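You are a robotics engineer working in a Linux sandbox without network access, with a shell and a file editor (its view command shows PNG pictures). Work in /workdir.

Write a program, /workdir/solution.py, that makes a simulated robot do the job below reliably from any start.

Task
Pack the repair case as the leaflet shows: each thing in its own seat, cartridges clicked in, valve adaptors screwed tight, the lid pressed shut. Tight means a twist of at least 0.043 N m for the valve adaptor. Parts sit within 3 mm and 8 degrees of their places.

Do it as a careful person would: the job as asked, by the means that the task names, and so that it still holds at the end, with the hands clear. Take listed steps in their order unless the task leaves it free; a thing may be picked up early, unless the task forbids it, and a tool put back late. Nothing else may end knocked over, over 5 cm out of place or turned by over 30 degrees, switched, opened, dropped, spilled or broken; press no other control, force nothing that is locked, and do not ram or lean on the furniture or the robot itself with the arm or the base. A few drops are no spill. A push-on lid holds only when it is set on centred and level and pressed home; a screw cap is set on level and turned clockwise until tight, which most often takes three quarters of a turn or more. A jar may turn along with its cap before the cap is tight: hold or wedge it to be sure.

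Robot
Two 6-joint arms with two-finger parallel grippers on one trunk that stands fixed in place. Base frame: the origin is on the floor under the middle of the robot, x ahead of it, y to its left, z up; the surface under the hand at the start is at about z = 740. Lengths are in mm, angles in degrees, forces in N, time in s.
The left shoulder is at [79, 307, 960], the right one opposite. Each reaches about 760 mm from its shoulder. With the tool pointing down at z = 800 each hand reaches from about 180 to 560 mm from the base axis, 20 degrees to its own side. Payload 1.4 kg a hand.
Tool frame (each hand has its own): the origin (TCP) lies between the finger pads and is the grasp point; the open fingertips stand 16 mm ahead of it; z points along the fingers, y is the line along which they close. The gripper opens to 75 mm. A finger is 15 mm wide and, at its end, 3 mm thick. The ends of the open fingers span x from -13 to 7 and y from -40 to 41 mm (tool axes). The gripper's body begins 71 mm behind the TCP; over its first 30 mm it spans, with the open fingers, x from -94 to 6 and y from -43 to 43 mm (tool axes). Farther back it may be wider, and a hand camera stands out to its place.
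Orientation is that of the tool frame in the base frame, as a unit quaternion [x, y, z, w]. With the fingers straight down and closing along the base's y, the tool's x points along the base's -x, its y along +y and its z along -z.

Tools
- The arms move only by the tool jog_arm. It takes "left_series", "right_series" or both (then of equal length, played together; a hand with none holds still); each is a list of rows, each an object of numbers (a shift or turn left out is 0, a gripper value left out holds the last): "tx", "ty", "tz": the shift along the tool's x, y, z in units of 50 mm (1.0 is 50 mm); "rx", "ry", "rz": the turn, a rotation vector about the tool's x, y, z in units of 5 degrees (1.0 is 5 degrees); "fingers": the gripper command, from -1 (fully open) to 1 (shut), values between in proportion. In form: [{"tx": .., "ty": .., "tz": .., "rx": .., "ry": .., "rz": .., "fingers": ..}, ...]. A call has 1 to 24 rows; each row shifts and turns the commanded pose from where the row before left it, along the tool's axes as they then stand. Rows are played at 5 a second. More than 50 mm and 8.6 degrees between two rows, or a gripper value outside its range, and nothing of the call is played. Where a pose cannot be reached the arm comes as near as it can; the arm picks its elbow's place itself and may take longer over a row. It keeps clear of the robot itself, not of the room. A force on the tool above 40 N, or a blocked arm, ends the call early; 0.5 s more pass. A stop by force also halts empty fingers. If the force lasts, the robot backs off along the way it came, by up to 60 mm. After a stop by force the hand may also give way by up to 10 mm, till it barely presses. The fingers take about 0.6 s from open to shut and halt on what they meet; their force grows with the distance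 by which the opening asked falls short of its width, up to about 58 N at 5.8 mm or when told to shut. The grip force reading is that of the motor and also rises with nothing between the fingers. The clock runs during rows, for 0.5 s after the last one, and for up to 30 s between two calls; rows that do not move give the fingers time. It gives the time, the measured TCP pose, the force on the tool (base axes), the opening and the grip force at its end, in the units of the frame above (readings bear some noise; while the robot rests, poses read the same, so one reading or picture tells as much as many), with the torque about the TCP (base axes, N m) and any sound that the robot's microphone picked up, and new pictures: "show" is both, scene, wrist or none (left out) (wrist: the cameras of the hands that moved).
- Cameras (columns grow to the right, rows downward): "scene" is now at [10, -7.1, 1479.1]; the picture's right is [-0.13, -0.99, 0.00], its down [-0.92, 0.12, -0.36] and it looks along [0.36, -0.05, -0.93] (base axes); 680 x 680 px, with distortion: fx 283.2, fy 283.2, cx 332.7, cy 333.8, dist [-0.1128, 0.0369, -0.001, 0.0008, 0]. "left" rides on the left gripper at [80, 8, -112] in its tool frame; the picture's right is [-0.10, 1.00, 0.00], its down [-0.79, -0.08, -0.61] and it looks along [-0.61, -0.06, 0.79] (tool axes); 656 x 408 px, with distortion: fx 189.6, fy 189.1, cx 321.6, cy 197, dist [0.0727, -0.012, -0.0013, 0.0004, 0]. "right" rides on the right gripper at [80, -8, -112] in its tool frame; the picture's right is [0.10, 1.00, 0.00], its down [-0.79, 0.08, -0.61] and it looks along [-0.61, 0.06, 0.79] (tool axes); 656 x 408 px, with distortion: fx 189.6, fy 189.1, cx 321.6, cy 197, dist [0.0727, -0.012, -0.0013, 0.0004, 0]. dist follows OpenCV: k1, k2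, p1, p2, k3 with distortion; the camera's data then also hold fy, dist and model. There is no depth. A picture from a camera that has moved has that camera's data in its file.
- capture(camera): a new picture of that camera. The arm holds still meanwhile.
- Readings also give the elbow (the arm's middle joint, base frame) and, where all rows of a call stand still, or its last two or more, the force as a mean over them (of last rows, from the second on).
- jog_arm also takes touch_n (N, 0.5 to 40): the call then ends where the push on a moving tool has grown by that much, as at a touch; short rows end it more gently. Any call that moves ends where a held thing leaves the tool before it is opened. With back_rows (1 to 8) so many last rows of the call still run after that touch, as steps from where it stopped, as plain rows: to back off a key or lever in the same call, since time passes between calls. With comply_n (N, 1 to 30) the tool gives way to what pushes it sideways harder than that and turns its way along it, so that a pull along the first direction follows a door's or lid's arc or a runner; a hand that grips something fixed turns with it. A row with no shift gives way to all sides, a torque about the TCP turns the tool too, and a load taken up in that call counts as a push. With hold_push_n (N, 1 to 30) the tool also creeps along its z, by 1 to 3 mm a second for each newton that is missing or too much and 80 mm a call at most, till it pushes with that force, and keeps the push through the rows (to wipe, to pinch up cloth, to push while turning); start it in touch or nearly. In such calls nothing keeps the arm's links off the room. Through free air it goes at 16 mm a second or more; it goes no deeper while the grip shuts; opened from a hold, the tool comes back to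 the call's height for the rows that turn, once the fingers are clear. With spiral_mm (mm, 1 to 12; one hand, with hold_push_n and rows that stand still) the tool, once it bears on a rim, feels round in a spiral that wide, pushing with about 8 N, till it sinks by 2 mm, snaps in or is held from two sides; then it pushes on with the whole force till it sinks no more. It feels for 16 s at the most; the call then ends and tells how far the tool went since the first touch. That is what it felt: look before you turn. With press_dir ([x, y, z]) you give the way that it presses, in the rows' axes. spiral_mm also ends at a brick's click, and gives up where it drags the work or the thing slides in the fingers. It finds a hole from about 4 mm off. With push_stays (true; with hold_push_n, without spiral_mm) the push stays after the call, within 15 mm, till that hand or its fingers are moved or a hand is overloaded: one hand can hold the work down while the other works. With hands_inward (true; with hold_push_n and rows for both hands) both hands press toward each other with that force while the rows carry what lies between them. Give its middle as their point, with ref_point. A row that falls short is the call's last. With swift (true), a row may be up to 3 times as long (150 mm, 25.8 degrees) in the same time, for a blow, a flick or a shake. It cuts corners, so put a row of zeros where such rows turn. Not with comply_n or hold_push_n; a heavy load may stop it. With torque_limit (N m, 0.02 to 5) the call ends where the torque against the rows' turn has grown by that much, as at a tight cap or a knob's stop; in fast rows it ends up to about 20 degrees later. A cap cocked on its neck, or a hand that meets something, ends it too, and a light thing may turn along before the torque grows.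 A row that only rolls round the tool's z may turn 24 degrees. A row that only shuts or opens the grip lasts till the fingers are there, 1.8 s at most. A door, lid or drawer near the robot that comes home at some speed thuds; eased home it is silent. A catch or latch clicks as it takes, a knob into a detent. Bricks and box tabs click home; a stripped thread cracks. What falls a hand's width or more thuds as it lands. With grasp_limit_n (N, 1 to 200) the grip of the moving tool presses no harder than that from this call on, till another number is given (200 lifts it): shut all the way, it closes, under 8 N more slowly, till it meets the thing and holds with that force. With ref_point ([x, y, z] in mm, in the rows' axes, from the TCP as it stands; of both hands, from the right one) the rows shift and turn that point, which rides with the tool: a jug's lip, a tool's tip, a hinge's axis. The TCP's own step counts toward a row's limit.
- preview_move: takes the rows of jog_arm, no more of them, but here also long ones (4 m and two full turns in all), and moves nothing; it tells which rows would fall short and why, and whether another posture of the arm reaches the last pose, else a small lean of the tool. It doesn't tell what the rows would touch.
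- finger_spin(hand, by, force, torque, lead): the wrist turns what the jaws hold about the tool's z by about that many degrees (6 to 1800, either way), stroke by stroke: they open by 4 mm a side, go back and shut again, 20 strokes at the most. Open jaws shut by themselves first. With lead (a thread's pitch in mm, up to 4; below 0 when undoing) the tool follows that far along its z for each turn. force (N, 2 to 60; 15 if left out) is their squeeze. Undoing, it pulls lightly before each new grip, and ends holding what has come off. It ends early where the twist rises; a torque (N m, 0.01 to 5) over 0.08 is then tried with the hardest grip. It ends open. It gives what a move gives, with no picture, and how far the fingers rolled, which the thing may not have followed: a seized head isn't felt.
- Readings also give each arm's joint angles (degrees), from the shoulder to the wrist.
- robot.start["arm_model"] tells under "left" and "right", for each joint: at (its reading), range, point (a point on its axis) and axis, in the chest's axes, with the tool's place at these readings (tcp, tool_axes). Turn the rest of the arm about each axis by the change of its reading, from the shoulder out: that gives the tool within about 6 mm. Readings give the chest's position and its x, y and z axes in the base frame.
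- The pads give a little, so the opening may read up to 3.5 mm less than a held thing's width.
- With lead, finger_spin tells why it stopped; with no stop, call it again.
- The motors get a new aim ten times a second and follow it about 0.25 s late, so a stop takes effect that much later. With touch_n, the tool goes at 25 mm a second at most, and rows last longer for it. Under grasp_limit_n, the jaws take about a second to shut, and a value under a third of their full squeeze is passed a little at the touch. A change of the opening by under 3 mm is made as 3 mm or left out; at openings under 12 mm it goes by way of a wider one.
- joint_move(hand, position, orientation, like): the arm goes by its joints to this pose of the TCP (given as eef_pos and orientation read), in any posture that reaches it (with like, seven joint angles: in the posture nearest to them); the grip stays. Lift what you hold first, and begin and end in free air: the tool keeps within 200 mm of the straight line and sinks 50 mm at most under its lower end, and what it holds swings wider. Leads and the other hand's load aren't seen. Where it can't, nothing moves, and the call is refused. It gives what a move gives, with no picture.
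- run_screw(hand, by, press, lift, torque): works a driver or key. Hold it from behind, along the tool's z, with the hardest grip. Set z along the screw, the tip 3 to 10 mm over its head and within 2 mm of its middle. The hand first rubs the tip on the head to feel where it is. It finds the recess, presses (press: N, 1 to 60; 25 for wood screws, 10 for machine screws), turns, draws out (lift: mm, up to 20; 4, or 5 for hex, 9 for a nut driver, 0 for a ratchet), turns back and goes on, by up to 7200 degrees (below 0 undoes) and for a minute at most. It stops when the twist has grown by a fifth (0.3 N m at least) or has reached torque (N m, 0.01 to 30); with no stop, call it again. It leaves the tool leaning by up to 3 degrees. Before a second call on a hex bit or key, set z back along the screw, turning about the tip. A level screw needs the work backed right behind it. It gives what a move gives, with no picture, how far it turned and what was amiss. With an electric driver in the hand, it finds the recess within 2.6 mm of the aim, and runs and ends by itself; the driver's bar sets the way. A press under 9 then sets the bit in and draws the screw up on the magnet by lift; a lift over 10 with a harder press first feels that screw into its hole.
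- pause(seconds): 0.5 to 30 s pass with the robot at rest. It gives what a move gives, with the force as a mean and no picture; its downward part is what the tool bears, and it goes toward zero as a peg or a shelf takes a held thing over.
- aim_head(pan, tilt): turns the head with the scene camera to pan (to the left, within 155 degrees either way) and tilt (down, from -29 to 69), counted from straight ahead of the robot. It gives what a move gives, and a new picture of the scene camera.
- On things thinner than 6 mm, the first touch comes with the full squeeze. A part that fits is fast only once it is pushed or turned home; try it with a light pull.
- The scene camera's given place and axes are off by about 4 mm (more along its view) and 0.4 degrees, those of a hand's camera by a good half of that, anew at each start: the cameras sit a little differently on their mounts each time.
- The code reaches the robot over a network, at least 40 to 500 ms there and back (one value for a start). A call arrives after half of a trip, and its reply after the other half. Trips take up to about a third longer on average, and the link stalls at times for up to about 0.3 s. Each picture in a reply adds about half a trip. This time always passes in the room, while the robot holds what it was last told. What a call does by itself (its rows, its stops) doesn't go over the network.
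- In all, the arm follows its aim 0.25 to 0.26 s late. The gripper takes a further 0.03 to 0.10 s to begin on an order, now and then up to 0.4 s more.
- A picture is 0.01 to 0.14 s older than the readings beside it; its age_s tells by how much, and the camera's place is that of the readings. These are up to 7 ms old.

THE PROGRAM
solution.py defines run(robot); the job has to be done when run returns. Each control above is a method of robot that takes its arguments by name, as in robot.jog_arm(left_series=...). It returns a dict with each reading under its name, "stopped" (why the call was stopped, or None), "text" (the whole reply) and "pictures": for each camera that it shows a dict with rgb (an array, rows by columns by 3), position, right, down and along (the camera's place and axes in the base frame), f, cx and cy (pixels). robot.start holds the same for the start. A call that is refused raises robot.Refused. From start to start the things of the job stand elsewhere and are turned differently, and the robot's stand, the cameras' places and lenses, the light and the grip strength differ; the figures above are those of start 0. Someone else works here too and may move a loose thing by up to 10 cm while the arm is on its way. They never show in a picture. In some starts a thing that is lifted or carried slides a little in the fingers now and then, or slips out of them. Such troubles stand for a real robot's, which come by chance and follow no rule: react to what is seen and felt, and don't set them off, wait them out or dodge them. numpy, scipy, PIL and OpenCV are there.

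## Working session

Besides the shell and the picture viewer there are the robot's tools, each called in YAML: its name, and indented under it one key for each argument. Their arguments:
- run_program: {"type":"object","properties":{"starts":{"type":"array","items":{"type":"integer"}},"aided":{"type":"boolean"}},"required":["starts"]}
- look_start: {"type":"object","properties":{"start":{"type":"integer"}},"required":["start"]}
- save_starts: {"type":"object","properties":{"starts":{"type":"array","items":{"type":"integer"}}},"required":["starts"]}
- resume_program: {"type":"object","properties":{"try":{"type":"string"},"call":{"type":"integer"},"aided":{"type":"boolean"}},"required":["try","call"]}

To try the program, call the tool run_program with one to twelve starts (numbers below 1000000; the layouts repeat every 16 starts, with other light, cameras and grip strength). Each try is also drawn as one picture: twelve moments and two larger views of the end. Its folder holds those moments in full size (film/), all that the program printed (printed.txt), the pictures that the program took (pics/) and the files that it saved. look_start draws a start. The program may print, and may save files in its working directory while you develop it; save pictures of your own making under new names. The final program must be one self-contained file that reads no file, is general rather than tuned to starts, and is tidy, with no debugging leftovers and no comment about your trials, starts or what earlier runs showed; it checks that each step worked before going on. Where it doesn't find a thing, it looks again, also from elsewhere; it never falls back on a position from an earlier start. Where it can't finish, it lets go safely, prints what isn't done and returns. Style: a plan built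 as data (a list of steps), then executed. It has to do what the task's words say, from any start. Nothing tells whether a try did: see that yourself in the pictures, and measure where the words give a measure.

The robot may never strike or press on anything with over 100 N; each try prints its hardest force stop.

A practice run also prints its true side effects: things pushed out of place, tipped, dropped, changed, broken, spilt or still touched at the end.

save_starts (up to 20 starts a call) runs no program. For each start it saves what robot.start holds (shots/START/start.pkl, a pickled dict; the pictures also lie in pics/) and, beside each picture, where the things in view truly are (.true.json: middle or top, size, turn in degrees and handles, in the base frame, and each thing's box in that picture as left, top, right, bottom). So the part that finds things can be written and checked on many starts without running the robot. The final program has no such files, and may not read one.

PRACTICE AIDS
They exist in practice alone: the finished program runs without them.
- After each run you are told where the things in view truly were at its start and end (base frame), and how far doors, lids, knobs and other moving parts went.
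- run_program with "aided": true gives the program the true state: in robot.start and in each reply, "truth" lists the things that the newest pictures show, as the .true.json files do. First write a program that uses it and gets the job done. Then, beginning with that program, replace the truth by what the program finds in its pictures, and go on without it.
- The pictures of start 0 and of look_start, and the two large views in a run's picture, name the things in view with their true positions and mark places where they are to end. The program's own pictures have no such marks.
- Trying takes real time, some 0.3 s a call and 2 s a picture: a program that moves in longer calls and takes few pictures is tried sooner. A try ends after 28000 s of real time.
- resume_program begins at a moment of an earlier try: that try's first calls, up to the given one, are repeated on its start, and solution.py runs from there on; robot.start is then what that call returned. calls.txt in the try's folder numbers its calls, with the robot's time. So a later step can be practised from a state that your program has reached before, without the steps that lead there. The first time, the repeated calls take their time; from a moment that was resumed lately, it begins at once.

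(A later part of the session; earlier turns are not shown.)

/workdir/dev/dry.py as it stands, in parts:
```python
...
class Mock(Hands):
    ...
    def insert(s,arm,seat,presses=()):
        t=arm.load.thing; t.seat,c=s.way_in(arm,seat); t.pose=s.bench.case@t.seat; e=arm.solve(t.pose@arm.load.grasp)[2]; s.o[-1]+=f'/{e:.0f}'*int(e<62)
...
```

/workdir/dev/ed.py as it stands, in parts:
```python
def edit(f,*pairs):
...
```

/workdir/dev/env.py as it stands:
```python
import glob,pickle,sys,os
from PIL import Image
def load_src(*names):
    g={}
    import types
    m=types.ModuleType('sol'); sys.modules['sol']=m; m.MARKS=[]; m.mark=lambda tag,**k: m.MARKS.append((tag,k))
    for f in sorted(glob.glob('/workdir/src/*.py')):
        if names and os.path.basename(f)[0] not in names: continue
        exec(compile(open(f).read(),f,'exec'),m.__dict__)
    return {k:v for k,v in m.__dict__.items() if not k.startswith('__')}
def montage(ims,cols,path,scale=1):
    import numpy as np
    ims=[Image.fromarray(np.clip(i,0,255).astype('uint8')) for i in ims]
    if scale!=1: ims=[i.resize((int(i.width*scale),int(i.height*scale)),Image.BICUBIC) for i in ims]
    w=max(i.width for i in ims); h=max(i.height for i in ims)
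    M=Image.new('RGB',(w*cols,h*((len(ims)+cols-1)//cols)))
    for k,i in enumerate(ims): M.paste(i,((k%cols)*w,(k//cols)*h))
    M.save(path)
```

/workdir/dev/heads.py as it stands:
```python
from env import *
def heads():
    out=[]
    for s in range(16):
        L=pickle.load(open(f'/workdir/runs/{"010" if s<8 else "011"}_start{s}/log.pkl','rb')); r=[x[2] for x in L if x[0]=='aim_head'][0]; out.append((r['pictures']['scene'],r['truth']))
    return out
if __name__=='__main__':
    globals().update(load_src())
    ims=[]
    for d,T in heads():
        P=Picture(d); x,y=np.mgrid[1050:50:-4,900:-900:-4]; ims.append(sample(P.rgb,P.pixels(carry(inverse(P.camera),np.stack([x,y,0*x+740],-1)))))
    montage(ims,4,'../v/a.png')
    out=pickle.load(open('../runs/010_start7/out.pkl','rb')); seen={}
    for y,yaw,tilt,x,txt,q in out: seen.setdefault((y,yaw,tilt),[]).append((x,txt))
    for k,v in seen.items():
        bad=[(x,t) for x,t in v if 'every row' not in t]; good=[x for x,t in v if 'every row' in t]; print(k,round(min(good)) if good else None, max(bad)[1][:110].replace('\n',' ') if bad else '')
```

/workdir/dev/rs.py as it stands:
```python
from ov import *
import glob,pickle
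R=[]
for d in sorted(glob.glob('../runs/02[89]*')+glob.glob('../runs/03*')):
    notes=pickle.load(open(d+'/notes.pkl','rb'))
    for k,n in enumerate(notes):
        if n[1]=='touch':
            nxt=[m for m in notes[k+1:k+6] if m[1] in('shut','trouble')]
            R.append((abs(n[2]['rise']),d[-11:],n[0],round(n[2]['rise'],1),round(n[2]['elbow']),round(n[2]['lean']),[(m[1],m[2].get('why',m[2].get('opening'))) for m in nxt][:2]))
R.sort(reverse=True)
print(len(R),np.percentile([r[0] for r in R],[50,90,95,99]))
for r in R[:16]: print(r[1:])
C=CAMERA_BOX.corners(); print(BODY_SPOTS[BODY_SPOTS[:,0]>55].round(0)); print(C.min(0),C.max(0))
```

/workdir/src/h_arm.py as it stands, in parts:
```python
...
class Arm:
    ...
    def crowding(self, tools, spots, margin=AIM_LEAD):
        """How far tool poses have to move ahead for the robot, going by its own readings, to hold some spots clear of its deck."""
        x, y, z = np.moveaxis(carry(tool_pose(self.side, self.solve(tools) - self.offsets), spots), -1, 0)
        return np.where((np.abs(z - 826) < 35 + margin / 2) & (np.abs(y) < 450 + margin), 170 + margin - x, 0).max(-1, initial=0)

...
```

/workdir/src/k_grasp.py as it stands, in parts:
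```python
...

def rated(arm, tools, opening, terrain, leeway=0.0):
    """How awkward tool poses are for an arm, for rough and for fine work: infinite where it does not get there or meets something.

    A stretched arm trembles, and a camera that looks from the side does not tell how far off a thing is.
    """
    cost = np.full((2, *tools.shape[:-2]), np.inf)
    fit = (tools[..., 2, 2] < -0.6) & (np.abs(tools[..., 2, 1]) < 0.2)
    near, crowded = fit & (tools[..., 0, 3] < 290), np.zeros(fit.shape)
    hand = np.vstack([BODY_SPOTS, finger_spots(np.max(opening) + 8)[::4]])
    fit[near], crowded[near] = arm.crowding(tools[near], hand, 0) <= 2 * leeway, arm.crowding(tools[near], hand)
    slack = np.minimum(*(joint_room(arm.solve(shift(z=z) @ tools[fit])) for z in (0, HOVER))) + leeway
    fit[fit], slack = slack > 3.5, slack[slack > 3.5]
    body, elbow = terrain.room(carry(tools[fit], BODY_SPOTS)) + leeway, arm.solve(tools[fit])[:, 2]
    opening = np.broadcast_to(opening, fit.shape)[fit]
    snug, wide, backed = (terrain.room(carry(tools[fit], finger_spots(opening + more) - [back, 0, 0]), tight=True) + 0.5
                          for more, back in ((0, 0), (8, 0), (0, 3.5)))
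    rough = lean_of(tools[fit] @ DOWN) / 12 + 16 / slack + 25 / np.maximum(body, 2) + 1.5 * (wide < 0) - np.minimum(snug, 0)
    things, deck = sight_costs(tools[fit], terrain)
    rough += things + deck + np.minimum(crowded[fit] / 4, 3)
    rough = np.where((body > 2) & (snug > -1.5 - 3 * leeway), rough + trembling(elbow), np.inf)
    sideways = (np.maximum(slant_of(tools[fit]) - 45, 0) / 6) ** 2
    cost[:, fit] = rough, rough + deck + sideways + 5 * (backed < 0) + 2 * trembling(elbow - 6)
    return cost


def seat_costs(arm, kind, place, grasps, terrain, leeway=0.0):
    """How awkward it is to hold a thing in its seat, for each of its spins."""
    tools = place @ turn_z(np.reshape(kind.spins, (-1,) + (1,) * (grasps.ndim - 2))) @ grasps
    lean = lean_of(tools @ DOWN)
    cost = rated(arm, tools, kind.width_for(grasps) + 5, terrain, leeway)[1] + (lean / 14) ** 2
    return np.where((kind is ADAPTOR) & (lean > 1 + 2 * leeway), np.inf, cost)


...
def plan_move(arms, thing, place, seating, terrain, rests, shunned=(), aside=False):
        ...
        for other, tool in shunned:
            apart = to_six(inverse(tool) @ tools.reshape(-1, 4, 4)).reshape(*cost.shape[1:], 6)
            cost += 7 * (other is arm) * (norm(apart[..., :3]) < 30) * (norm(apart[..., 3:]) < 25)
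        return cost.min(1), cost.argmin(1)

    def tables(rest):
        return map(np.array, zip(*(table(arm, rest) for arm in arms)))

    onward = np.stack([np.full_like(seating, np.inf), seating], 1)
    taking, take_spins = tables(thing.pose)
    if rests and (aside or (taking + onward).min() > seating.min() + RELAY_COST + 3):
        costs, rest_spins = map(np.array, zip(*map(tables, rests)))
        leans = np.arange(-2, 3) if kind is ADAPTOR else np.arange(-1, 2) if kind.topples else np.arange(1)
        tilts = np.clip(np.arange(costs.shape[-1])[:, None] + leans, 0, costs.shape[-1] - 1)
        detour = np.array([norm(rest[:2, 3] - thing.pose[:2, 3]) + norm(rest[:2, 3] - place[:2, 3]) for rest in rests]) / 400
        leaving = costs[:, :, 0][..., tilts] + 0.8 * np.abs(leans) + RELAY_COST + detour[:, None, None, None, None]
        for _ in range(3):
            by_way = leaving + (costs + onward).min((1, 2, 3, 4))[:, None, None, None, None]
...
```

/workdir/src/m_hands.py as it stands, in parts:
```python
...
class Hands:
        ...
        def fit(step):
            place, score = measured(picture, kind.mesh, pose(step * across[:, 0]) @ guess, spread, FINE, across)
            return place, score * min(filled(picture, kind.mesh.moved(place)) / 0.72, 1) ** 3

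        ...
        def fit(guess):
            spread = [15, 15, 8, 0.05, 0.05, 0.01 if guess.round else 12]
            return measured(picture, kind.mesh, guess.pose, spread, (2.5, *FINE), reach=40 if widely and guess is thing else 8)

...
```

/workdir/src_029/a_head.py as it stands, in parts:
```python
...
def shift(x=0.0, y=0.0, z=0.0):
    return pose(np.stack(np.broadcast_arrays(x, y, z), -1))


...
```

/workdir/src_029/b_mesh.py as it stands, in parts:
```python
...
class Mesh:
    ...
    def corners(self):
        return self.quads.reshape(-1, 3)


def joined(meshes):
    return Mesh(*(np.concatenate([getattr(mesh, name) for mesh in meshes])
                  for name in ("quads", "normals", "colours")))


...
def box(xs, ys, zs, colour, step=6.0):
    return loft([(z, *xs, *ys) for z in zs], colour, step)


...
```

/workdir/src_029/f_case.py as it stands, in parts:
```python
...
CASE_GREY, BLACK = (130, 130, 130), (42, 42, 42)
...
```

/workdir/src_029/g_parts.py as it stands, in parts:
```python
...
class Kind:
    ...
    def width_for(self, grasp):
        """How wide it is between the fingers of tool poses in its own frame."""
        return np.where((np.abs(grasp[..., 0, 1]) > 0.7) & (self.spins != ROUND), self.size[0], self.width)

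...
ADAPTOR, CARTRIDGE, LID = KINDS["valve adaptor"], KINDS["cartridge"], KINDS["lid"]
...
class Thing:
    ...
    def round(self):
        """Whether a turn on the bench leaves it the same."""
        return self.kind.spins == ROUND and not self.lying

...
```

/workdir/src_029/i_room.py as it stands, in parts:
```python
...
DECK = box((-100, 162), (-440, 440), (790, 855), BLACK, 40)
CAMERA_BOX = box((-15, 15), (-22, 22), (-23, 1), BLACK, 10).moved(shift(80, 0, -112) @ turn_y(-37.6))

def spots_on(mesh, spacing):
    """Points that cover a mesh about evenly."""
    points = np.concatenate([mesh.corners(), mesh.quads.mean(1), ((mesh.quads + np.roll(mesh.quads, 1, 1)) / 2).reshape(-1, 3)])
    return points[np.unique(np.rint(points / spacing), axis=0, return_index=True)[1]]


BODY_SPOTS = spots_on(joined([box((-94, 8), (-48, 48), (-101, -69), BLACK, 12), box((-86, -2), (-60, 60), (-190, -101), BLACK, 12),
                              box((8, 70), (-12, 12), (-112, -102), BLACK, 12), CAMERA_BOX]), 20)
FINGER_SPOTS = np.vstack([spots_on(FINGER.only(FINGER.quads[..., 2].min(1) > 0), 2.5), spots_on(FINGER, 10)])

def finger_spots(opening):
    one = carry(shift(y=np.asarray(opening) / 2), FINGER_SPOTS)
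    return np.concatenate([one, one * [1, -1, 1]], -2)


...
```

```bash
cd /workdir/dev; cat wrap.py; grep -n "def load_run" -A12 ov.py; cat sm.py
```

```text
# ================= dev wrapper
import pickle as _pk, time as _tm, traceback as _tb
def _small(r):
    if not r.get('pictures'): return r
    return {**r,'pictures':{n:{**d,'rgb':cv2.imencode('.jpg',np.ascontiguousarray(np.asarray(d['rgb'])[...,2::-1]),[cv2.IMWRITE_JPEG_QUALITY,90,cv2.IMWRITE_JPEG_SAMPLING_FACTOR,cv2.IMWRITE_JPEG_SAMPLING_FACTOR_444])[1].tobytes()} for n,d in r['pictures'].items()}}
class _Log:
    def __init__(s,r): s._r=r; s.start=r.start; s.Refused=r.Refused; s.log=[('start',{},r.start)]; s.tag=''
    def __getattr__(s,name):
        def f(**k):
            try: out=getattr(s._r,name)(**k)
            except s.Refused as e: s.log.append((name,k,str(e))); raise
            s.log.append((name,k,_small(out))); return out
        return f
NOTES=[]
def mark(tag,**k): NOTES.append((tag,len(_ROBOT.log)-1,k))
_run=run
def run(robot):
    global _ROBOT
    _ROBOT=_Log(robot); t=_tm.time()
    try: _run(_ROBOT)
    except Exception: print(_tb.format_exc()[-1500:])
    finally:
        _pk.dump(_ROBOT.log,open('log.pkl','wb')); _pk.dump(NOTES,open('notes.pkl','wb')); print('real',round(_tm.time()-t),'cpu',round(_tm.process_time()))
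6:def load_run(d):
7-    if d not in _C: _C.clear(); _C[d]=(pickle.load(open(d+'/log.pkl','rb')),pickle.load(open(d+'/notes.pkl','rb')))
8-    return _C[d]
9-def unpack(d): return {**d,'rgb':cv2.imdecode(np.frombuffer(d['rgb'],np.uint8),1)[...,::-1]} if isinstance(d['rgb'],bytes) else d
10-def pic_at(log,i,side):
11-    for j in range(i,-1,-1):
12-        r=log[j][2]
13-        if isinstance(r,dict) and side in r.get('pictures',{}): return Picture(unpack(r['pictures'][side])),r
14-def outline(img,P,mesh,col,Z,lo):
15-    Q=object.__new__(Picture); vars(Q).update(vars(P)); Q.matrix=P.matrix.copy(); Q.matrix[:2]*=Z; Q.matrix[:2,2]+=(Z-1)/2-np.array(lo)*Z; Q.height,Q.width=img.shape[:2]
16-    d=draw(Q,mesh.moved(inverse(P.camera)),2,1)
17-    if d is None: return
18-    g=(d.colour.sum(2)/3+200*d.cover).astype(np.float32); e=(np.abs(cv2.Sobel(g,-1,1,0,ksize=1))+np.abs(cv2.Sobel(g,-1,0,1,ksize=1)))>22
from ov import *
def sh(n): return n.replace('lay in ','').replace('stand in ','').replace('click in ','').replace('screw on ','').replace('press on ','').replace(' lever','').replace('valve ','').replace('lamp ','').replace('brake ','')
for d in sys.argv[1:]:
    log,notes=load_run(d); B=[(i,k['kind']) for t,i,k in notes if t=='begin']+[(len(log),'')]; o=[]
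    for (a,n),(b,_) in zip(B,B[1:]):
        N=[(t,k) for t,i,k in notes if a<=i<b or i==b and t in('trouble',)]
        c=lambda w: sum(t==w for t,k in N)
        snd=[str(log[i][2].get('heard'))[:14] for i in range(a+1,min(b+1,len(log))) if isinstance(log[i][2],dict) and log[i][2].get('heard')]
        o.append(f"{sh(n)[:9]}@{a}+{b-a}"+(f" p{c('plan')}" if c('plan')>1 else '')+(f" s{c('sunk')}" if c('sunk')>1 else '')+(f" T{c('trouble')}" if c('trouble') else '')+(f" pull{c('pull')}" if c('pull') else '')+(f" {snd}" if snd else ''))
    print(d[8:],' | '.join(o))
    tr=next((l[2]['truth'] for l in log[::-1] if isinstance(l[2],dict) and l[2].get('truth')),[])
    print('   ',[(t['name'][-8:],t['centre'],t['yaw'],t['tilt']) for t in tr if any(w in t['name'] for w in('lid','adaptor','case'))])
```

```bash
cd /workdir/dev; sed -i "s/n\[1\]=='touch'/n[0]=='touch'/; s/if m\[1\] in('shut'/if m[0] in('shut'/; s/d\[-11:\],n\[0\]/d[-11:],n[1]/; s/\[(m\[1\],m\[2\]/[(m[0],m[2]/" rs.py; python3 rs.py
```

```text
592 [1.  2.9 3.8 5.7]
('032_start40', 367, np.float64(-13.8), 111, 2, [('shut', 0.0), ('trouble', 'the fingers missed the patch tin')])
('031_start32', 494, np.float64(11.1), 94, 2, [('shut', 13.7)])
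('028_start42', 876, np.float64(-8.4), 51, 31, [('shut', 0.0), ('trouble', 'the fingers missed the lamp cell')])
('030_start30', 1299, np.float64(-8.0), 58, 55, [('shut', 13.7)])
('031_start34', 1320, np.float64(-6.0), 50, 15, [('shut', 13.7)])
('028_start42', 990, np.float64(6.0), 70, 1, [('shut', 11.2)])
('028_start24', 137, np.float64(-5.6), 51, 31, [('shut', 15.0)])
('030_start58', 611, np.float64(-5.5), 125, 21, [('shut', 0.0), ('trouble', 'the fingers missed the valve adaptor')])
('029_start29', 158, np.float64(5.3), 82, 1, [('shut', 7.0)])
('030_start31', 570, np.float64(-5.1), 45, 38, [('shut', 41.0)])
('028_start42', 615, np.float64(-5.0), 126, 21, [('shut', 0.0), ('trouble', 'the fingers missed the valve adaptor')])
('030_start30', 341, np.float64(-4.9), 44, 46, [('shut', 14.8)])
('028_start42', 101, np.float64(-4.8), 106, 30, [('shut', 13.7)])
('032_start41', 1075, np.float64(-4.7), 54, 30, [('shut', 13.9)])
('029_start29', 87, np.float64(4.7), 71, 1, [('shut', 7.0)])
('030_start58', 627, np.float64(-4.6), 126, 21, [('shut', 13.3)])
[[  60.  -12. -112.]
 [  60.  -12. -102.]
 [  60.   -4. -112.]
 [  60.   -4. -102.]
 [  60.   12. -112.]
 [  60.   12. -102.]
 [  82.  -22. -139.]
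 [  70.  -12. -112.]
 [  70.  -12. -102.]
 [  88.   -4. -135.]
 [  70.   -4. -112.]
 [  70.   -4. -102.]
 [  88.   13. -135.]
 [  70.   12. -112.]
 [  70.   12. -102.]
 [  94.  -22. -130.]
 [ 100.  -22. -126.]
 [  91.  -22. -102.]
 [  94.   -4. -130.]
 [ 100.   -4. -126.]
 [  91.   -4. -102.]
 [  94.   13. -130.]
 [ 100.   13. -126.]
 [  91.   13. -102.]]
[  67.5  -22.  -139.4] [ 105.9   22.  -102.1]
```

```bash
cd /workdir; cp -r src src_032; cd dev; cat dry.py | head -60; cat > /tmp/e1.py <<'E'
from ed import edit
edit('../src/i_room.py',('''BODY_SPOTS = spots_on(joined([box((-94, 8), (-48, 48), (-101, -69), BLACK, 12), box((-86, -2), (-60, 60), (-190, -101), BLACK, 12),
                              box((8, 70), (-12, 12), (-112, -102), BLACK, 12), CAMERA_BOX]), 20)
''','''HAND_BODY = joined([box((-94, 8), (-48, 48), (-101, -69), BLACK, 12), box((-86, -2), (-60, 60), (-190, -101), BLACK, 12),
                    box((8, 70), (-12, 12), (-112, -102), BLACK, 12)])
BODY_SPOTS = np.vstack([spots_on(HAND_BODY, 20), np.unique(CAMERA_BOX.corners(), axis=0)])
'''),('CAMERA_BOX = box((-15, 15), (-22, 22), (-23, 1), BLACK, 10)','CAMERA_BOX = box((-15, 15), (-22, 22), (-23, 1), BLACK, 24)'))
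edit('../src/k_grasp.py',('''def rated(arm, tools, opening, terrain, leeway=0.0):''','''def rated(arm, tools, opening, terrain, leeway=0.0, push=24.0):'''),
('''    A stretched arm trembles, and a camera that looks from the side does not tell how far off a thing is.
''','''    A stretched arm trembles, a camera that looks from the side does not tell how far off a thing is, and
    the robot does not push down where the aim, which lies deeper by `push`, would take the hand into its deck.
'''),
('''    near, crowded = fit & (tools[..., 0, 3] < 290), np.zeros(fit.shape)
    hand = np.vstack([BODY_SPOTS, finger_spots(np.max(opening) + 8)[::4]])
    fit[near], crowded[near] = arm.crowding(tools[near], hand, 0) <= 2 * leeway, arm.crowding(tools[near], hand)
''','''    near, crowded = fit & (tools[..., 0, 3] - 110 * tools[..., 0, 2].clip(0) < 295), np.zeros(fit.shape)
    hand = np.vstack([BODY_SPOTS, finger_spots(np.max(opening) + 8)[::4]])
    fit[near] = arm.crowding(tools[near], hand, 0) <= 2 * leeway
    crowded[near] = (np.minimum(arm.crowding(tools[near], hand) / 4, 3)
                     + np.minimum(2 * arm.crowding(shift(z=-push) @ tools[near], BODY_SPOTS, 0), 12))
'''),
('rough += things + deck + np.minimum(crowded[fit] / 4, 3)','rough += things + deck + crowded[fit]'),
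('''    cost = rated(arm, tools, kind.width_for(grasps) + 5, terrain, leeway)[1] + (lean / 14) ** 2
''','''    push = 70 if kind in (CARTRIDGE, LID) else 24
    cost = rated(arm, tools, kind.width_for(grasps) + 5, terrain, leeway, push)[1] + (lean / 14) ** 2
'''),
('''    onward = np.stack([np.full_like(seating, np.inf), seating], 1)
''','''    seating = seating + np.reshape([2.5 * sum(other is arm for other, _ in shunned) for arm in arms], (-1, 1, 1))
    onward = np.stack([np.full_like(seating, np.inf), seating], 1)
'''))
E
python3 - <<'E'
import sys; sys.path.insert(0,'.')
exec(open('/tmp/e1.py').read())
E
python3 -c "
from ov import *
print(BODY_SPOTS.shape); print(BODY_SPOTS[BODY_SPOTS[:,0]>65].round(0).tolist())"; grep -n "class Kind" -B2 -A25 ../src/g_parts.py
```

```text
from heads import *
import numpy as np,time,copy
G=load_src(); globals().update(G); np.set_printoptions(precision=0,suppress=True)
from lay import layouts
LAY=layouts()
NM={'rim tape':'rim tape','patch tin':'patch tin','brake pad':'brake pad','marking chalk':'chalk','glue pot':'glue pot','lamp cell':'lamp cell','gas cartridge':'cartridge','tyre lever':None}
if not os.path.exists('dry.pkl'):
    out={}
    for s,(d,T) in enumerate(heads()):
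        P=Picture(d).without([m.moved(parking(a)) for a in SIGNS for m in (PALM,fingers_mesh(75))],7); B=Bench(); B.survey(P); B.update(P)
        for n,p,sz,yaw,tilt in LAY[s]:
            if n in NM and all(norm(t.centre[:2]-p[:2])>26 for t in B.things):
                k=KINDS[NM[n]] if NM[n] else [k for k in B.missing() if 'lever' in k.name][0]; B.things.append(Thing(k,shift(p[0],p[1],740)@turn_z(yaw+90*('pad' in n))))
        for k in B.missing(): print(s,'missing',k.name)
        out[s]=(B.case,cv2.imencode('.png',B.fixtures)[1],cv2.imencode('.png',B.firm.astype('u1'))[1],[(t.kind.name,t.pose) for t in B.things])
    pickle.dump(out,open('dry.pkl','wb'))
D=pickle.load(open('dry.pkl','rb'))
class R: start=pickle.load(open('../shots/0/start.pkl','rb'))
def short(k): return k.name.split()[0 if 'lever' in k.name else -1][:3]
class Mock(Hands):
    def head_picture(s): pass
    def take_stock(s): pass
    def take(s,arm,t,tool,finely):
        arm.load=Load(t,inverse(t.pose)@tool,10,t.pose); s.o.append(f"{short(t.kind)}:{arm.side[0]}{lean_of(tool@DOWN):.0f}"); s.n+=1; return True
    def set_down(s,arm,tool,rest): arm.load.thing.pose=rest; arm.load=None; s.o[-1]+='>'
    def insert(s,arm,seat,presses=()):
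        t=arm.load.thing; t.seat,c=s.way_in(arm,seat); t.pose=s.bench.case@t.seat; e=arm.solve(t.pose@arm.load.grasp)[2]; s.o[-1]+=f'/{e:.0f}'*int(e<62)
    def let_go(s,arm): t=arm.load.thing; arm.load=None; return t
    def check_packed(s,a,t): pass
    def draw_back(s,a): pass
    def drag_case(s,arm,grasp,goal): s.o.append(f"DRAG{arm.side[0]}{lean_of(grasp@DOWN):.0f}{np.r_[(goal-s.bench.case)[:2,3],wrapped(yaw_of(goal)-yaw_of(s.bench.case))]}"); s.bench.move_case(goal)
    def draw_in(s,p,t): s.o.append(f"PULL{short(t.kind)}{t.centre[:2]}{p.arm.side[0]}{lean_of(p.tool@DOWN):.0f}/{p.arm.solve(p.tool)[2]:.0f}{p.way[:2]}"); t.pose=pose(p.way)@t.pose; return True
    def screw_tight(s,t):
        g=shift(*t.seat[:2,3],30)@turn_z(np.array(ROUND))@DOWN@shift(1); s.o[-1]+='~%d'%max(stroke_steps(a,s.bench.case@g,s.bench.terrain(t)).max() for a in s.arms)
        for a in s.arms: a.load=None
def setup(s):
    P=Packer(R); H=P.hands=Mock(R); H.o=[]; H.n=0; B=P.bench=H.bench; P.arms=H.arms
    B.case,f,m,th=D[s]; B.fixtures=cv2.imdecode(f,0); B.firm=cv2.imdecode(m,0)>0; w=B.fixtures[:,249:264]; w[w==115]=0; B.things=[Thing(KINDS[n],p) for n,p in th]; B.update=lambda p:None
    return P,H,B
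if __name__=='__main__':
  for s in map(int,sys.argv[1:]) if sys.argv[1:] else range(16):
    P,H,B=setup(s); t0=time.time()
    for st in PLAN[1:]:
        try: st.action(P,*st.arguments)
        except Trouble as e: H.o.append(f'!!{st.text}: {e}!!'); [setattr(a,'load',None) for a in H.arms]
    print(s,f'{time.time()-t0:.0f}s n={H.n}',' '.join(H.o),flush=True)
(253, 3)
[[70.0, -12.0, -112.0], [70.0, -12.0, -102.0], [70.0, -4.0, -112.0], [70.0, -4.0, -102.0], [70.0, 12.0, -112.0], [70.0, 12.0, -102.0], [68.0, -22.0, -120.0], [68.0, 0.0, -120.0], [68.0, 22.0, -120.0], [75.0, -22.0, -130.0], [75.0, 0.0, -130.0], [75.0, 22.0, -130.0], [79.0, -22.0, -111.0], [79.0, 0.0, -111.0], [79.0, 22.0, -111.0], [82.0, -22.0, -139.0], [82.0, 0.0, -139.0], [82.0, 22.0, -139.0], [87.0, -22.0, -121.0], [87.0, 22.0, -121.0], [91.0, -22.0, -102.0], [91.0, 0.0, -102.0], [91.0, 22.0, -102.0], [94.0, -22.0, -130.0], [94.0, 0.0, -130.0], [94.0, 22.0, -130.0], [99.0, -22.0, -112.0], [99.0, 0.0, -112.0], [99.0, 22.0, -112.0], [106.0, -22.0, -121.0], [106.0, 0.0, -121.0], [106.0, 22.0, -121.0]]
54-
55-@dataclass(eq=False)
56:class Kind:
57-    """A sort of thing. Its frame has the origin in the middle of its underside and x along its length.
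58-
59-    The fingertips end `tips` over its underside, and it sinks by `rim` into its seat. `spins` are the turns
60-    that leave it the same, and `holds` the places along it, each with a turn, where the fingers may take it. A long
61-    thing enters its seat with a `lean`, lengthwise and crosswise, and with its low corner a `margin` away from the walls.
62-    """
63-    name: str
64-    width: float
65-    tips: float
66-    rim: float
67-    seats: list
68-    spins: tuple = ROUND
69-    holds: tuple = ((0, 0),)
70-    grip: float = 40.0
71-    topples: bool = False
72-    ribbed: bool = False
73-    ledge: float = 0.0
74-    weight: float = 0.0
75-    lean: tuple = (0, 0)
76-    margin: float = 0.0
77-    clear: tuple = ()
78-
79-    def __post_init__(self):
80-        self.mesh = MESHES[self.name]
81-        self.bulk = joined([self.mesh, *self.clear])
```

```bash
cd /workdir/dev; (python3 dry.py 0 1 2 3 4 5 6 7 > /tmp/d0.txt 2>&1 &  python3 dry.py 8 9 10 11 12 13 14 15 > /tmp/d1.txt 2>&1; wait); cat /tmp/d0.txt /tmp/d1.txt | cut -c1-520
```

```text
0 27s n=31 gre:l38> gre:r0 yel:l0> yel:r0 blu:l0> blu:r0 car:r8 car:r8 key:l30> key:r0 tin:r0 tap:l38> tap:r0 pad:r0 pad:l0> pad:r0 ada:r0> ada:r30> ada:r0~15 ada:r23> ada:r30> ada:r0~15 cel:r0 cel:r30> cel:r0 hea:r0 cha:l0> cha:r0 pot:r0 PULLlid[ 626. -624.]r52/52[-129.  -18.] lid:r30> lid:r0
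1 19s n=30 hea:l0> pad:l0> DRAGr0[-69.  22.   0.] PULLgre[761. 143.]l64/52[-80. 102.] gre:l45> gre:r0 yel:l0> yel:r8 blu:l8> blu:l0> blu:r8 car:r8 car:r8 key:l38> key:r8 tin:l0> tin:r8 tap:l0> tap:r8 pad:r0 pad:r45> pad:r0 ada:r30> ada:r0~15 ada:r30> ada:r0~15 cel:l0 cel:l0 hea:r0 cha:l0/62 pot:l8/62 lid:r0
2 28s n=31 tap:l0> hea:l0> DRAGl0[-16.  97. -12.] gre:l30> gre:l0 PULLyel[792. 212.]l64/49[-130.   -7.] yel:l30> yel:l0 blu:l0/59 car:r0> car:r15 car:r38> car:r8 key:l23> key:l0 tin:l0 tap:l0 pad:l0 pad:l0 ada:r37> ada:r0~15 ada:r0> ada:r30> ada:r0~15 cel:l0> cel:r0 PULLcel[819. 334.]l76/34[-130.    0.] cel:l38> cel:r0 hea:l0 cha:l0 pot:l45> pot:r0 lid:r15
3 18s n=27 cel:l0> tap:l0> car:l0> pad:l15> DRAGr0[-84.  64.  12.] gre:l0> gre:l0/61 yel:l38> yel:r0 blu:l15> blu:l0 car:l8 car:r0/62 key:l0 tin:l23 tap:l0/57 pad:l0 pad:l0 ada:r30> ada:l0~15 ada:r23> ada:l0~15 cel:l0 cel:l0 hea:l0 cha:l8 pot:l0 lid:r0
4 51s n=35 cel:l0> cha:l0> hea:l0> blu:l0> tin:l0> key:l0> pad:l8> yel:l8> pad:l30> DRAGr0[-149.  195.    0.] gre:l8 yel:l0 blu:l0 car:r0> car:l23 car:r0> car:l23 key:l0 tin:l0/58 tap:l38> tap:l8/52 pad:l8 pad:l0/61 ada:r0> ada:l38> ada:l0~15 ada:r15> ada:r30> ada:l0~15 cel:l0 cel:l0 hea:l0 cha:l0 PULLpot[794. 317.]l72/52[-130.    0.] pot:l30> pot:l0 PULLlid[ 651. -413.]r40/54[-130.    0.] lid:r45/45
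5 42s n=31 pot:r0> blu:l0> cha:r0> hea:l0> key:l23> ada:r38> DRAGr0[-65. 122. -12.] gre:l30> gre:l0 yel:l8> yel:l0 blu:l0 car:r8/59 car:r8 key:l0 tin:l0 tap:l0 pad:l0 pad:l53> pad:l0 ada:r0~15 ada:r30> ada:r0~14 cel:l0> cel:r0 cel:l0> cel:r0 hea:l0/61 cha:r0 pot:r0 lid:r30> lid:r8/59
6 38s n=31 key:l0> cha:l0> tin:l0> pot:l0> pad:l15> DRAGl0[-31. 193.   0.] gre:l23> gre:l0 yel:l0 blu:l0 car:r0> car:l8 car:r0> car:l8 key:l0 tin:l0 tap:l0 pad:l0 pad:l0 ada:r30> ada:l0~15 ada:r30> ada:l0~14 cel:l30> cel:l0 cel:l38> cel:l0 hea:l0 cha:l0 pot:l0 lid:r23> lid:l0
7 19s n=24 gre:l0 yel:l0 blu:l0 car:r0/54 car:r30> car:r8 key:l0 tin:l0 tap:l0 pad:l0 pad:l15 ada:r30> ada:r0~15 ada:r0> ada:l30> ada:r0~15 cel:l0 cel:l0 hea:l0 cha:l30> cha:r0 pot:l37> pot:l0 lid:r8
8 17s n=26 tin:l0> tap:l0> key:r0> pad:l8> DRAGr0[-54. 133. -24.] gre:l30> gre:l0 yel:l0 blu:l0/60 car:r8 car:r0 key:r0 tin:l0 tap:l0 pad:l0 pad:l8 ada:r38> ada:r0~15 ada:r0> ada:r30> ada:r0~15 cel:l0/61 cel:l0 hea:l0 cha:l0 pot:l0 lid:r15
9 23s n=29 PULLgre[697. 140.]l44/54[-92.  92.] gre:l15> gre:r0 yel:l0> yel:r0 blu:l0> blu:r0 car:r8 car:r8 key:r0 tin:r0 tap:l23> tap:r0 pad:r8 pad:l38> pad:r0 ada:r38> ada:r0~15 ada:r0> ada:r30> ada:r0~15 cel:r0 cel:l0> cel:r0 hea:r8 cha:r23> cha:r0 pot:r0 lid:r30> lid:r0
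10 21s n=26 hea:r0> ada:r30> DRAGl0[ -9.  -0. -12.] gre:l8> gre:l0 yel:l0 blu:l0/60 car:r8 car:r8> car:r8 key:l0 tin:l0 tap:l23 pad:l0 pad:l30> pad:l0/56 ada:r0~15 ada:r23> ada:r0~15 cel:l0> cel:r0 cel:l30> cel:r0 hea:r0 cha:l0/58 pot:l0 lid:r0
11 28s n=27 gre:r8 yel:l15/57 blu:l0> blu:r0 car:r8 car:r8 key:r0 tin:l0 tap:l0 pad:r0 pad:l0> pad:r0 ada:r0> ada:r30> ada:r0~15 ada:r0> ada:r30> ada:r0~15 cel:r8 cel:l0> cel:r0 hea:l0> hea:r0 cha:l23> cha:r0 pot:r0 lid:r15
12 22s n=30 hea:l0> pad:l0> pad:l0> DRAGr0[-90. 163.   0.] gre:l0 yel:l0 blu:l0 car:r0> car:l8 car:r0> car:r8 key:l8 tin:r30> tin:r0 tap:l23> tap:l0 pad:l0 pad:l0 ada:r0~15 ada:r38> ada:r0~15 cel:l0/59 cel:l8> cel:l37> cel:r0 hea:l0 cha:r38> cha:r0 pot:l0 lid:r38> lid:r8
13 24s n=24 gre:l0/60 yel:l8/60 blu:l15/59 car:r0 car:r0 key:l0 tin:l8 tap:r0 pad:l15/56 pad:l38> pad:r0 ada:r30> ada:r0~15 ada:r30> ada:r0~15 cel:l0> cel:r0 cel:l0> cel:r0 hea:r0 cha:l23> cha:r0 pot:r0 lid:r0
14 25s n=28 tap:r0> car:r0> ada:r0> DRAGr0[-157.  -13.    0.] gre:l37> gre:r8 PULLyel[687. 209.]l40/54[-113.   65.] yel:l0> yel:r8 blu:l0> blu:r8 car:r8 car:r8 !!lay in spoke key: the spoke key does not show!! tin:r8 tap:r0 pad:l0> pad:r0 pad:l15> pad:r0/58 ada:r30> ada:r0~15 ada:r23> ada:r0~15 cel:l0 cel:l0 hea:l0/60 cha:l0/60 pot:l8/61 lid:r45> lid:r0
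15 30s n=31 cha:l0> hea:r0> ada:r30> DRAGr0[-79. -27.  24.] gre:l38> gre:r8 yel:l0> yel:r0 blu:l0> blu:r0 car:r8 car:r8 key:r0 tin:l0> tin:r0 tap:l0> tap:r0 pad:l0> pad:r0 pad:r38> pad:r0 ada:r0~15 ada:r38> ada:r0~15 cel:l0 cel:l38> cel:l0 hea:r0 cha:l0 pot:l0 lid:r45> lid:r0
```

```bash
cd /workdir; cat build.sh; cat dev/yrun.py; ./build.sh dev/yrun.py; du -sh runs; df -h . | tail -1
```

```text
#!/bin/bash
# usage: build.sh [dev files...]  (no args: final build, marks stripped)
cd /workdir
if [ $# -eq 0 ]; then cat src/*.py | grep -v '^ *mark(' | python3 -c "import sys;print(sys.stdin.read().rstrip())" > solution.py; else cat src/*.py "$@" dev/wrap.py > solution.py; fi
python3 -c "import ast;ast.parse(open('/workdir/solution.py').read())" && wc -l solution.py
python3 dev/lint.py


# ================= dev: go on after failed steps
import traceback as _tb2
ONLY = None
def run(robot):
    packer = Packer(robot)
    for step in PLAN:
        if len(robot.log) > 1650: print('BUDGET', step.text); break
        if ONLY and not any(w in step.text for w in ONLY): continue
        try:
            ok = packer.carry_out(step)
            if not ok:
                print('FAILED', step.text); packer.recover(step)
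        except Exception:
            print('CRASH', step.text, _tb2.format_exc()[-700:])
            try: packer.recover(step)
            except Exception: print('CRASH2', _tb2.format_exc()[-400:])
        mark('state', things=np.array([[list(KINDS).index(t.kind.name), *t.centre, t.seat is not None] for t in packer.bench.things]).reshape(-1, 5), case=packer.bench.case)
2679 solution.py
attr? self ground 922
attr? self level 992
attr? self ground 921
attr? self level 946
5.9G	runs
/dev/vda        252G  7.6G   74G  10% /
```

run_program:
  starts: [40,43,44,45]
  aided: true

```text
start 40: the program ran to its end; ended at 2554 s after 1030 calls; force stops 0; side effects: none; picture: runs/033_start40/film.png
truly, at the start (base frame, mm): repair case middle [436.0, -111.0, 751.0], turned -106.0 degrees; tyre lever middle [492.0, 316.0, 746.0], turned -138.0 degrees; tyre lever middle [335.0, 320.0, 746.0], turned 11.0 degrees; tyre lever middle [640.0, 168.0, 746.0], turned 164.0 degrees; rim tape middle [430.0, 156.0, 748.0], turned 60.0 degrees; patch tin middle [353.0, 125.0, 749.0], turned -40.0 degrees; round spoke key middle [252.0, -97.0, 746.0], turned -152.0 degrees; brake pad middle [533.0, 175.0, 747.0], turned 102.0 degrees; brake pad middle [273.0, 65.0, 747.0], turned -100.0 degrees; glue pot middle [347.0, 219.0, 755.0], turned -1.0 degrees; marking chalk middle [425.0, 259.0, 755.0], turned -156.0 degrees; inflator head middle [272.0, 126.0, 755.0], turned -160.0 degrees; lamp cell middle [326.0, 254.0, 755.0], turned -9.0 degrees; lamp cell middle [483.0, 172.0, 755.0], turned -120.0 degrees; gas cartridge middle [366.0, -354.0, 751.0], turned -104.0 degrees; gas cartridge middle [260.0, -501.0, 751.0], turned 141.0 degrees
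truly, at the end (base frame, mm): repair case middle [364.0, -64.0, 751.0], turned -119.0 degrees; tyre lever middle [453.0, -27.0, 752.0], turned -119.0 degrees; tyre lever middle [426.0, -12.0, 752.0], turned -119.0 degrees; tyre lever middle [399.0, 3.0, 752.0], turned -120.0 degrees; rim tape middle [371.0, 55.0, 754.0], turned -148.0 degrees; patch tin middle [345.0, 6.0, 755.0], turned 96.0 degrees; round spoke key middle [318.0, -37.0, 752.0], turned 119.0 degrees; brake pad middle [291.0, -95.0, 753.0], turned 61.0 degrees; brake pad middle [302.0, -72.0, 753.0], turned 61.0 degrees; glue pot middle [267.0, -117.0, 761.0], turned -1.0 degrees; marking chalk middle [250.0, -142.0, 761.0], turned -35.0 degrees; inflator head middle [301.0, -134.0, 761.0], turned -9.0 degrees; lamp cell middle [362.0, -198.0, 761.0], turned -67.0 degrees; lamp cell middle [339.0, -186.0, 761.0], turned -164.0 degrees; gas cartridge middle [394.0, -129.0, 759.0], turned -119.0 degrees; gas cartridge middle [361.0, -110.0, 759.0], turned -119.0 degrees
real 2425 cpu 147

start 43: the program ran to its end; ended at 2799 s after 1110 calls; force stops 0; side effects: rk gas1 on the floor; picture: runs/033_start43/film.png
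truly, at the start (base frame, mm): repair case middle [380.0, -153.0, 751.0], turned -93.0 degrees; tyre lever middle [278.0, 275.0, 746.0], turned -30.0 degrees; tyre lever middle [423.0, 114.0, 746.0], turned 3.0 degrees; tyre lever middle [533.0, -87.0, 746.0], turned 101.0 degrees; rim tape middle [564.0, 312.0, 748.0], turned 156.0 degrees; patch tin middle [447.0, 58.0, 749.0], turned -118.0 degrees; round spoke key middle [235.0, -42.0, 746.0], turned -104.0 degrees; brake pad middle [435.0, 255.0, 747.0], turned -144.0 degrees; brake pad middle [327.0, 92.0, 747.0], turned -123.0 degrees; glue pot middle [267.0, 48.0, 755.0], turned 3.0 degrees; marking chalk middle [587.0, 128.0, 755.0], turned 21.0 degrees; inflator head middle [429.0, 312.0, 755.0], turned -150.0 degrees; lamp cell middle [226.0, 92.0, 755.0], turned 27.0 degrees; lamp cell middle [556.0, 234.0, 755.0], turned -77.0 degrees; gas cartridge middle [230.0, -213.0, 751.0], turned -120.0 degrees; gas cartridge middle [342.0, -452.0, 751.0], turned 83.0 degrees
truly, at the end (base frame, mm): repair case middle [381.0, -151.0, 751.0], turned -92.0 degrees; tyre lever middle [444.0, -78.0, 752.0], turned -93.0 degrees; tyre lever middle [413.0, -77.0, 752.0], turned -92.0 degrees; tyre lever middle [383.0, -76.0, 752.0], turned -93.0 degrees; rim tape middle [335.0, -41.0, 754.0], turned -86.0 degrees; patch tin middle [332.0, -97.0, 755.0], turned 30.0 degrees; round spoke key middle [327.0, -148.0, 752.0], turned -61.0 degrees; brake pad middle [328.0, -212.0, 753.0], turned -92.0 degrees; brake pad middle [329.0, -186.0, 753.0], turned -92.0 degrees; glue pot middle [317.0, -242.0, 761.0], turned -88.0 degrees; marking chalk middle [314.0, -273.0, 761.0], turned 162.0 degrees; inflator head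 middle [356.0, -242.0, 761.0], turned -78.0 degrees; lamp cell middle [413.0, -270.0, 761.0], turned -128.0 degrees; lamp cell middle [440.0, -272.0, 761.0], turned 22.0 degrees; gas cartridge middle [436.0, -196.0, 759.0], turned -92.0 degrees; valve adaptor middle [385.0, -273.0, 760.0], turned 173.0 degrees
lay in green lever: the arm was stopped
click in cartridge 2: the cartridge has left the fingers
click in cartridge 2: the cartridge is out of reach
click in cartridge 2: the cartridge is out of reach
click in cartridge 2: the cartridge is out of reach
click in cartridge 2: the cartridge is out of reach
click in cartridge 2: the cartridge is out of reach
FAILED click in cartridge 2
press on lid: the lid has left the fingers
real 2691 cpu 250

start 44: the program ran to its end; ended at 2787 s after 1104 calls; force stops 0; side effects: none; picture: runs/033_start44/film.png
truly, at the start (base frame, mm): repair case middle [440.0, -100.0, 751.0], turned -90.0 degrees; tyre lever middle [406.0, 425.0, 746.0], turned -137.0 degrees; tyre lever middle [346.0, 282.0, 746.0], turned 5.0 degrees; tyre lever middle [497.0, 273.0, 746.0], turned -93.0 degrees; rim tape middle [599.0, 407.0, 748.0], turned -153.0 degrees; patch tin middle [614.0, -119.0, 749.0], turned -101.0 degrees; round spoke key middle [568.0, 121.0, 746.0], turned 176.0 degrees; brake pad middle [475.0, 88.0, 747.0], turned 109.0 degrees; brake pad middle [310.0, 107.0, 747.0], turned -140.0 degrees; glue pot middle [493.0, 172.0, 755.0], turned 20.0 degrees; marking chalk middle [618.0, -49.0, 755.0], turned 157.0 degrees; inflator head middle [383.0, 94.0, 755.0], turned -173.0 degrees; lamp cell middle [550.0, 314.0, 755.0], turned 107.0 degrees; lamp cell middle [560.0, 234.0, 755.0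], turned 86.0 degrees; gas cartridge middle [319.0, -352.0, 751.0], turned -59.0 degrees; gas cartridge middle [355.0, -531.0, 751.0], turned -50.0 degrees
truly, at the end (base frame, mm): repair case middle [358.0, 52.0, 751.0], turned -91.0 degrees; tyre lever middle [419.0, 127.0, 752.0], turned -91.0 degrees; tyre lever middle [389.0, 127.0, 752.0], turned -91.0 degrees; tyre lever middle [358.0, 128.0, 752.0], turned -91.0 degrees; rim tape middle [308.0, 162.0, 754.0], turned 103.0 degrees; patch tin middle [308.0, 106.0, 755.0], turned 136.0 degrees; round spoke key middle [304.0, 56.0, 752.0], turned -4.0 degrees; brake pad middle [307.0, 18.0, 753.0], turned 88.0 degrees; brake pad middle [306.0, -8.0, 753.0], turned -92.0 degrees; glue pot middle [297.0, -39.0, 761.0], turned -26.0 degrees; marking chalk middle [293.0, -71.0, 761.0], turned -132.0 degrees; inflator head middle [335.0, -38.0, 761.0], turned -100.0 degrees; lamp cell middle [420.0, -66.0, 761.0], turned -73.0 degrees; lamp cell middle [393.0, -66.0, 761.0], turned -80.0 degrees; gas cartridge middle [414.0, 9.0, 759.0], turned -91.0 degrees; gas cartridge middle [376.0, 10.0, 759.0], turned -91.0 degrees
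real 2636 cpu 166

start 45: the program ran to its end; ended at 2507 s after 1077 calls; force stops 0; side effects: none; picture: runs/033_start45/film.png
truly, at the start (base frame, mm): repair case middle [390.0, -100.0, 751.0], turned -90.0 degrees; tyre lever middle [478.0, 356.0, 746.0], turned 0.0 degrees; tyre lever middle [322.0, 207.0, 746.0], turned 24.0 degrees; tyre lever middle [500.0, 240.0, 746.0], turned -3.0 degrees; rim tape middle [535.0, -128.0, 748.0], turned -87.0 degrees; patch tin middle [573.0, 179.0, 749.0], turned -99.0 degrees; round spoke key middle [415.0, 298.0, 746.0], turned -50.0 degrees; brake pad middle [686.0, 221.0, 747.0], turned 63.0 degrees; brake pad middle [390.0, 120.0, 747.0], turned -130.0 degrees; glue pot middle [284.0, 99.0, 755.0], turned 36.0 degrees; marking chalk middle [551.0, 17.0, 755.0], turned 32.0 degrees; inflator head middle [245.0, -47.0, 755.0], turned -78.0 degrees; lamp cell middle [307.0, 393.0, 755.0], turned 121.0 degrees; lamp cell middle [490.0, 76.0, 755.0], turned -26.0 degrees; gas cartridge middle [300.0, -413.0, 751.0], turned 70.0 degrees; gas cartridge middle [298.0, -527.0, 751.0], turned -173.0 degrees
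truly, at the end (base frame, mm): repair case middle [389.0, -100.0, 751.0], turned -90.0 degrees; tyre lever middle [449.0, -24.0, 752.0], turned -91.0 degrees; tyre lever middle [418.0, -25.0, 752.0], turned -91.0 degrees; tyre lever middle [387.0, -24.0, 752.0], turned -91.0 degrees; rim tape middle [338.0, 9.0, 754.0], turned -28.0 degrees; patch tin middle [338.0, -47.0, 755.0], turned 50.0 degrees; round spoke key middle [334.0, -97.0, 752.0], turned -126.0 degrees; brake pad middle [338.0, -162.0, 753.0], turned -90.0 degrees; brake pad middle [338.0, -135.0, 753.0], turned -90.0 degrees; glue pot middle [328.0, -193.0, 761.0], turned -24.0 degrees; marking chalk middle [326.0, -224.0, 761.0], turned -44.0 degrees; inflator head middle [367.0, -192.0, 761.0], turned -78.0 degrees; lamp cell middle [426.0, -219.0, 761.0], turned -105.0 degrees; lamp cell middle [452.0, -218.0, 761.0], turned 65.0 degrees; gas cartridge middle [446.0, -142.0, 759.0], turned -90.0 degrees; gas cartridge middle [408.0, -142.0, 759.0], turned -91.0 degrees
click in cartridge 1: the cartridge has slipped in the fingers
lay in brake pad 1: the brake pad cannot be brought over its seat
real 2518 cpu 161
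```

```bash
cd /workdir/dev; python3 sm.py ../runs/033* | fold -w 220; python3 show.py ../runs/033_start43 "cartridge 2" | fold -w 220 | head -40
```

```text
033_start40 look roun@0+51 | bring the@51+75 p4 | green@126+46 p2 | yellow@172+30 | blue@202+32 | cartridge@234+36 ['snap'] | cartridge@270+24 ['snap'] | spoke key@294+33 | patch tin@327+39 s2 | rim tape@366+26 | pad 1@3
92+39 | pad 2@431+32 | adaptor 1@463+161 p2 | adaptor 2@624+161 p2 | cell 1@785+48 p2 | cell 2@833+48 p2 | inflator @881+34 | chalk@915+33 | glue pot@948+25 | lid@973+55 p2 ['snap'] | stand cle@1028+3
    [('air case', [364.0, -64.0, 751.0], -119.0, 0)]
033_start43 look roun@0+55 | bring the@55+0 | green@55+52 p2 T1 | yellow@107+37 | blue@144+54 p2 | cartridge@198+24 ['snap'] | cartridge@222+53 T6 ['thud'] | spoke key@275+25 | patch tin@300+36 | rim tape@336+33 | pad 1@
369+29 | pad 2@398+48 p2 | adaptor 1@446+172 p3 | adaptor 2@618+175 p3 | cell 1@793+51 p2 | cell 2@844+31 | inflator @875+51 p2 | chalk@926+101 p5 s2 | glue pot@1027+24 | lid@1051+56 p2 T1 ['snap'] | stand cle@1107+4
    [('air case', [381.0, -151.0, 751.0], -92.0, 0), (' adaptor', [385.0, -273.0, 760.0], 173.0, 0)]
033_start44 look roun@0+82 | bring the@82+67 p4 | green@149+30 | yellow@179+30 | blue@209+37 | cartridge@246+49 p2 ['snap'] | cartridge@295+46 p2 ['snap'] | spoke key@341+44 p2 | patch tin@385+57 p2 | rim tape@442+47 p2 
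| pad 1@489+26 | pad 2@515+28 | adaptor 1@543+167 p2 | adaptor 2@710+176 p2 | cell 1@886+32 | cell 2@918+33 | inflator @951+20 | chalk@971+48 p2 | glue pot@1019+25 | lid@1044+57 p2 ['snap'] | stand cle@1101+4
    [('air case', [358.0, 52.0, 751.0], -91.0, 0)]
033_start45 look roun@0+53 | bring the@53+0 | green@53+35 | yellow@88+32 | blue@120+33 | cartridge@153+66 p2 T1 ['snap'] | cartridge@219+28 ['snap'] | spoke key@247+48 | patch tin@295+32 | rim tape@327+32 | pad 1@359+116
 p2 s2 T1 | pad 2@475+48 p2 | adaptor 1@523+157 p2 | adaptor 2@680+159 p2 | cell 1@839+47 p2 | cell 2@886+46 p2 | inflator @932+30 | chalk@962+51 p2 | glue pot@1013+24 | lid@1037+37 ['snap'] | stand cle@1074+4
    [('air case', [389.0, -100.0, 751.0], -90.0, 0)]

begin222 kind=click in cartridge 2 | plan222 kind=cartridge cost=14.9 side=right tilt=15.0 | thing225 0.72 [.4 -1.8 -2.6 -.0 .0 -.6] | touch228 rise=.1 elbow=133 lean=15.0 | thing229 0.75 [-.2 -.2 .3 .0 -.0 .4] | shut230
 opening=21 off=3.6 -1.0 tips=.1 | trouble232 why=the cartridge has left the fingers | follow238 score=.8 change=-.1 -2.1 -.0 -.0 .0 .3 | strays263 finds=[('cartridge', np.float32(0.79), [431.0, -866.0, 751.0])] | strays
267 finds=[('cartridge', np.float32(0.79), [431.0, -866.0, 751.0])] | trouble267 why=the cartridge is out of reach | follow271 score=.8 change=-2.2 -.6 -.0 -.0 .0 .3 | trouble271 why=the cartridge is out of reach | follo
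w272 score=.8 change=.0 .0 -.0 -.0 .0 -.0 | trouble272 why=the cartridge is out of reach | follow273 score=.8 change=.0 .0 -.0 -.0 .0 .0 | trouble273 why=the cartridge is out of reach | follow274 score=.8 change=-.0 .0 -
.0 -.0 .0 -.0 | trouble274 why=the cartridge is out of reach | follow275 score=.8 change=.0 .0 -.0 -.0 .0 -.0 | 
```

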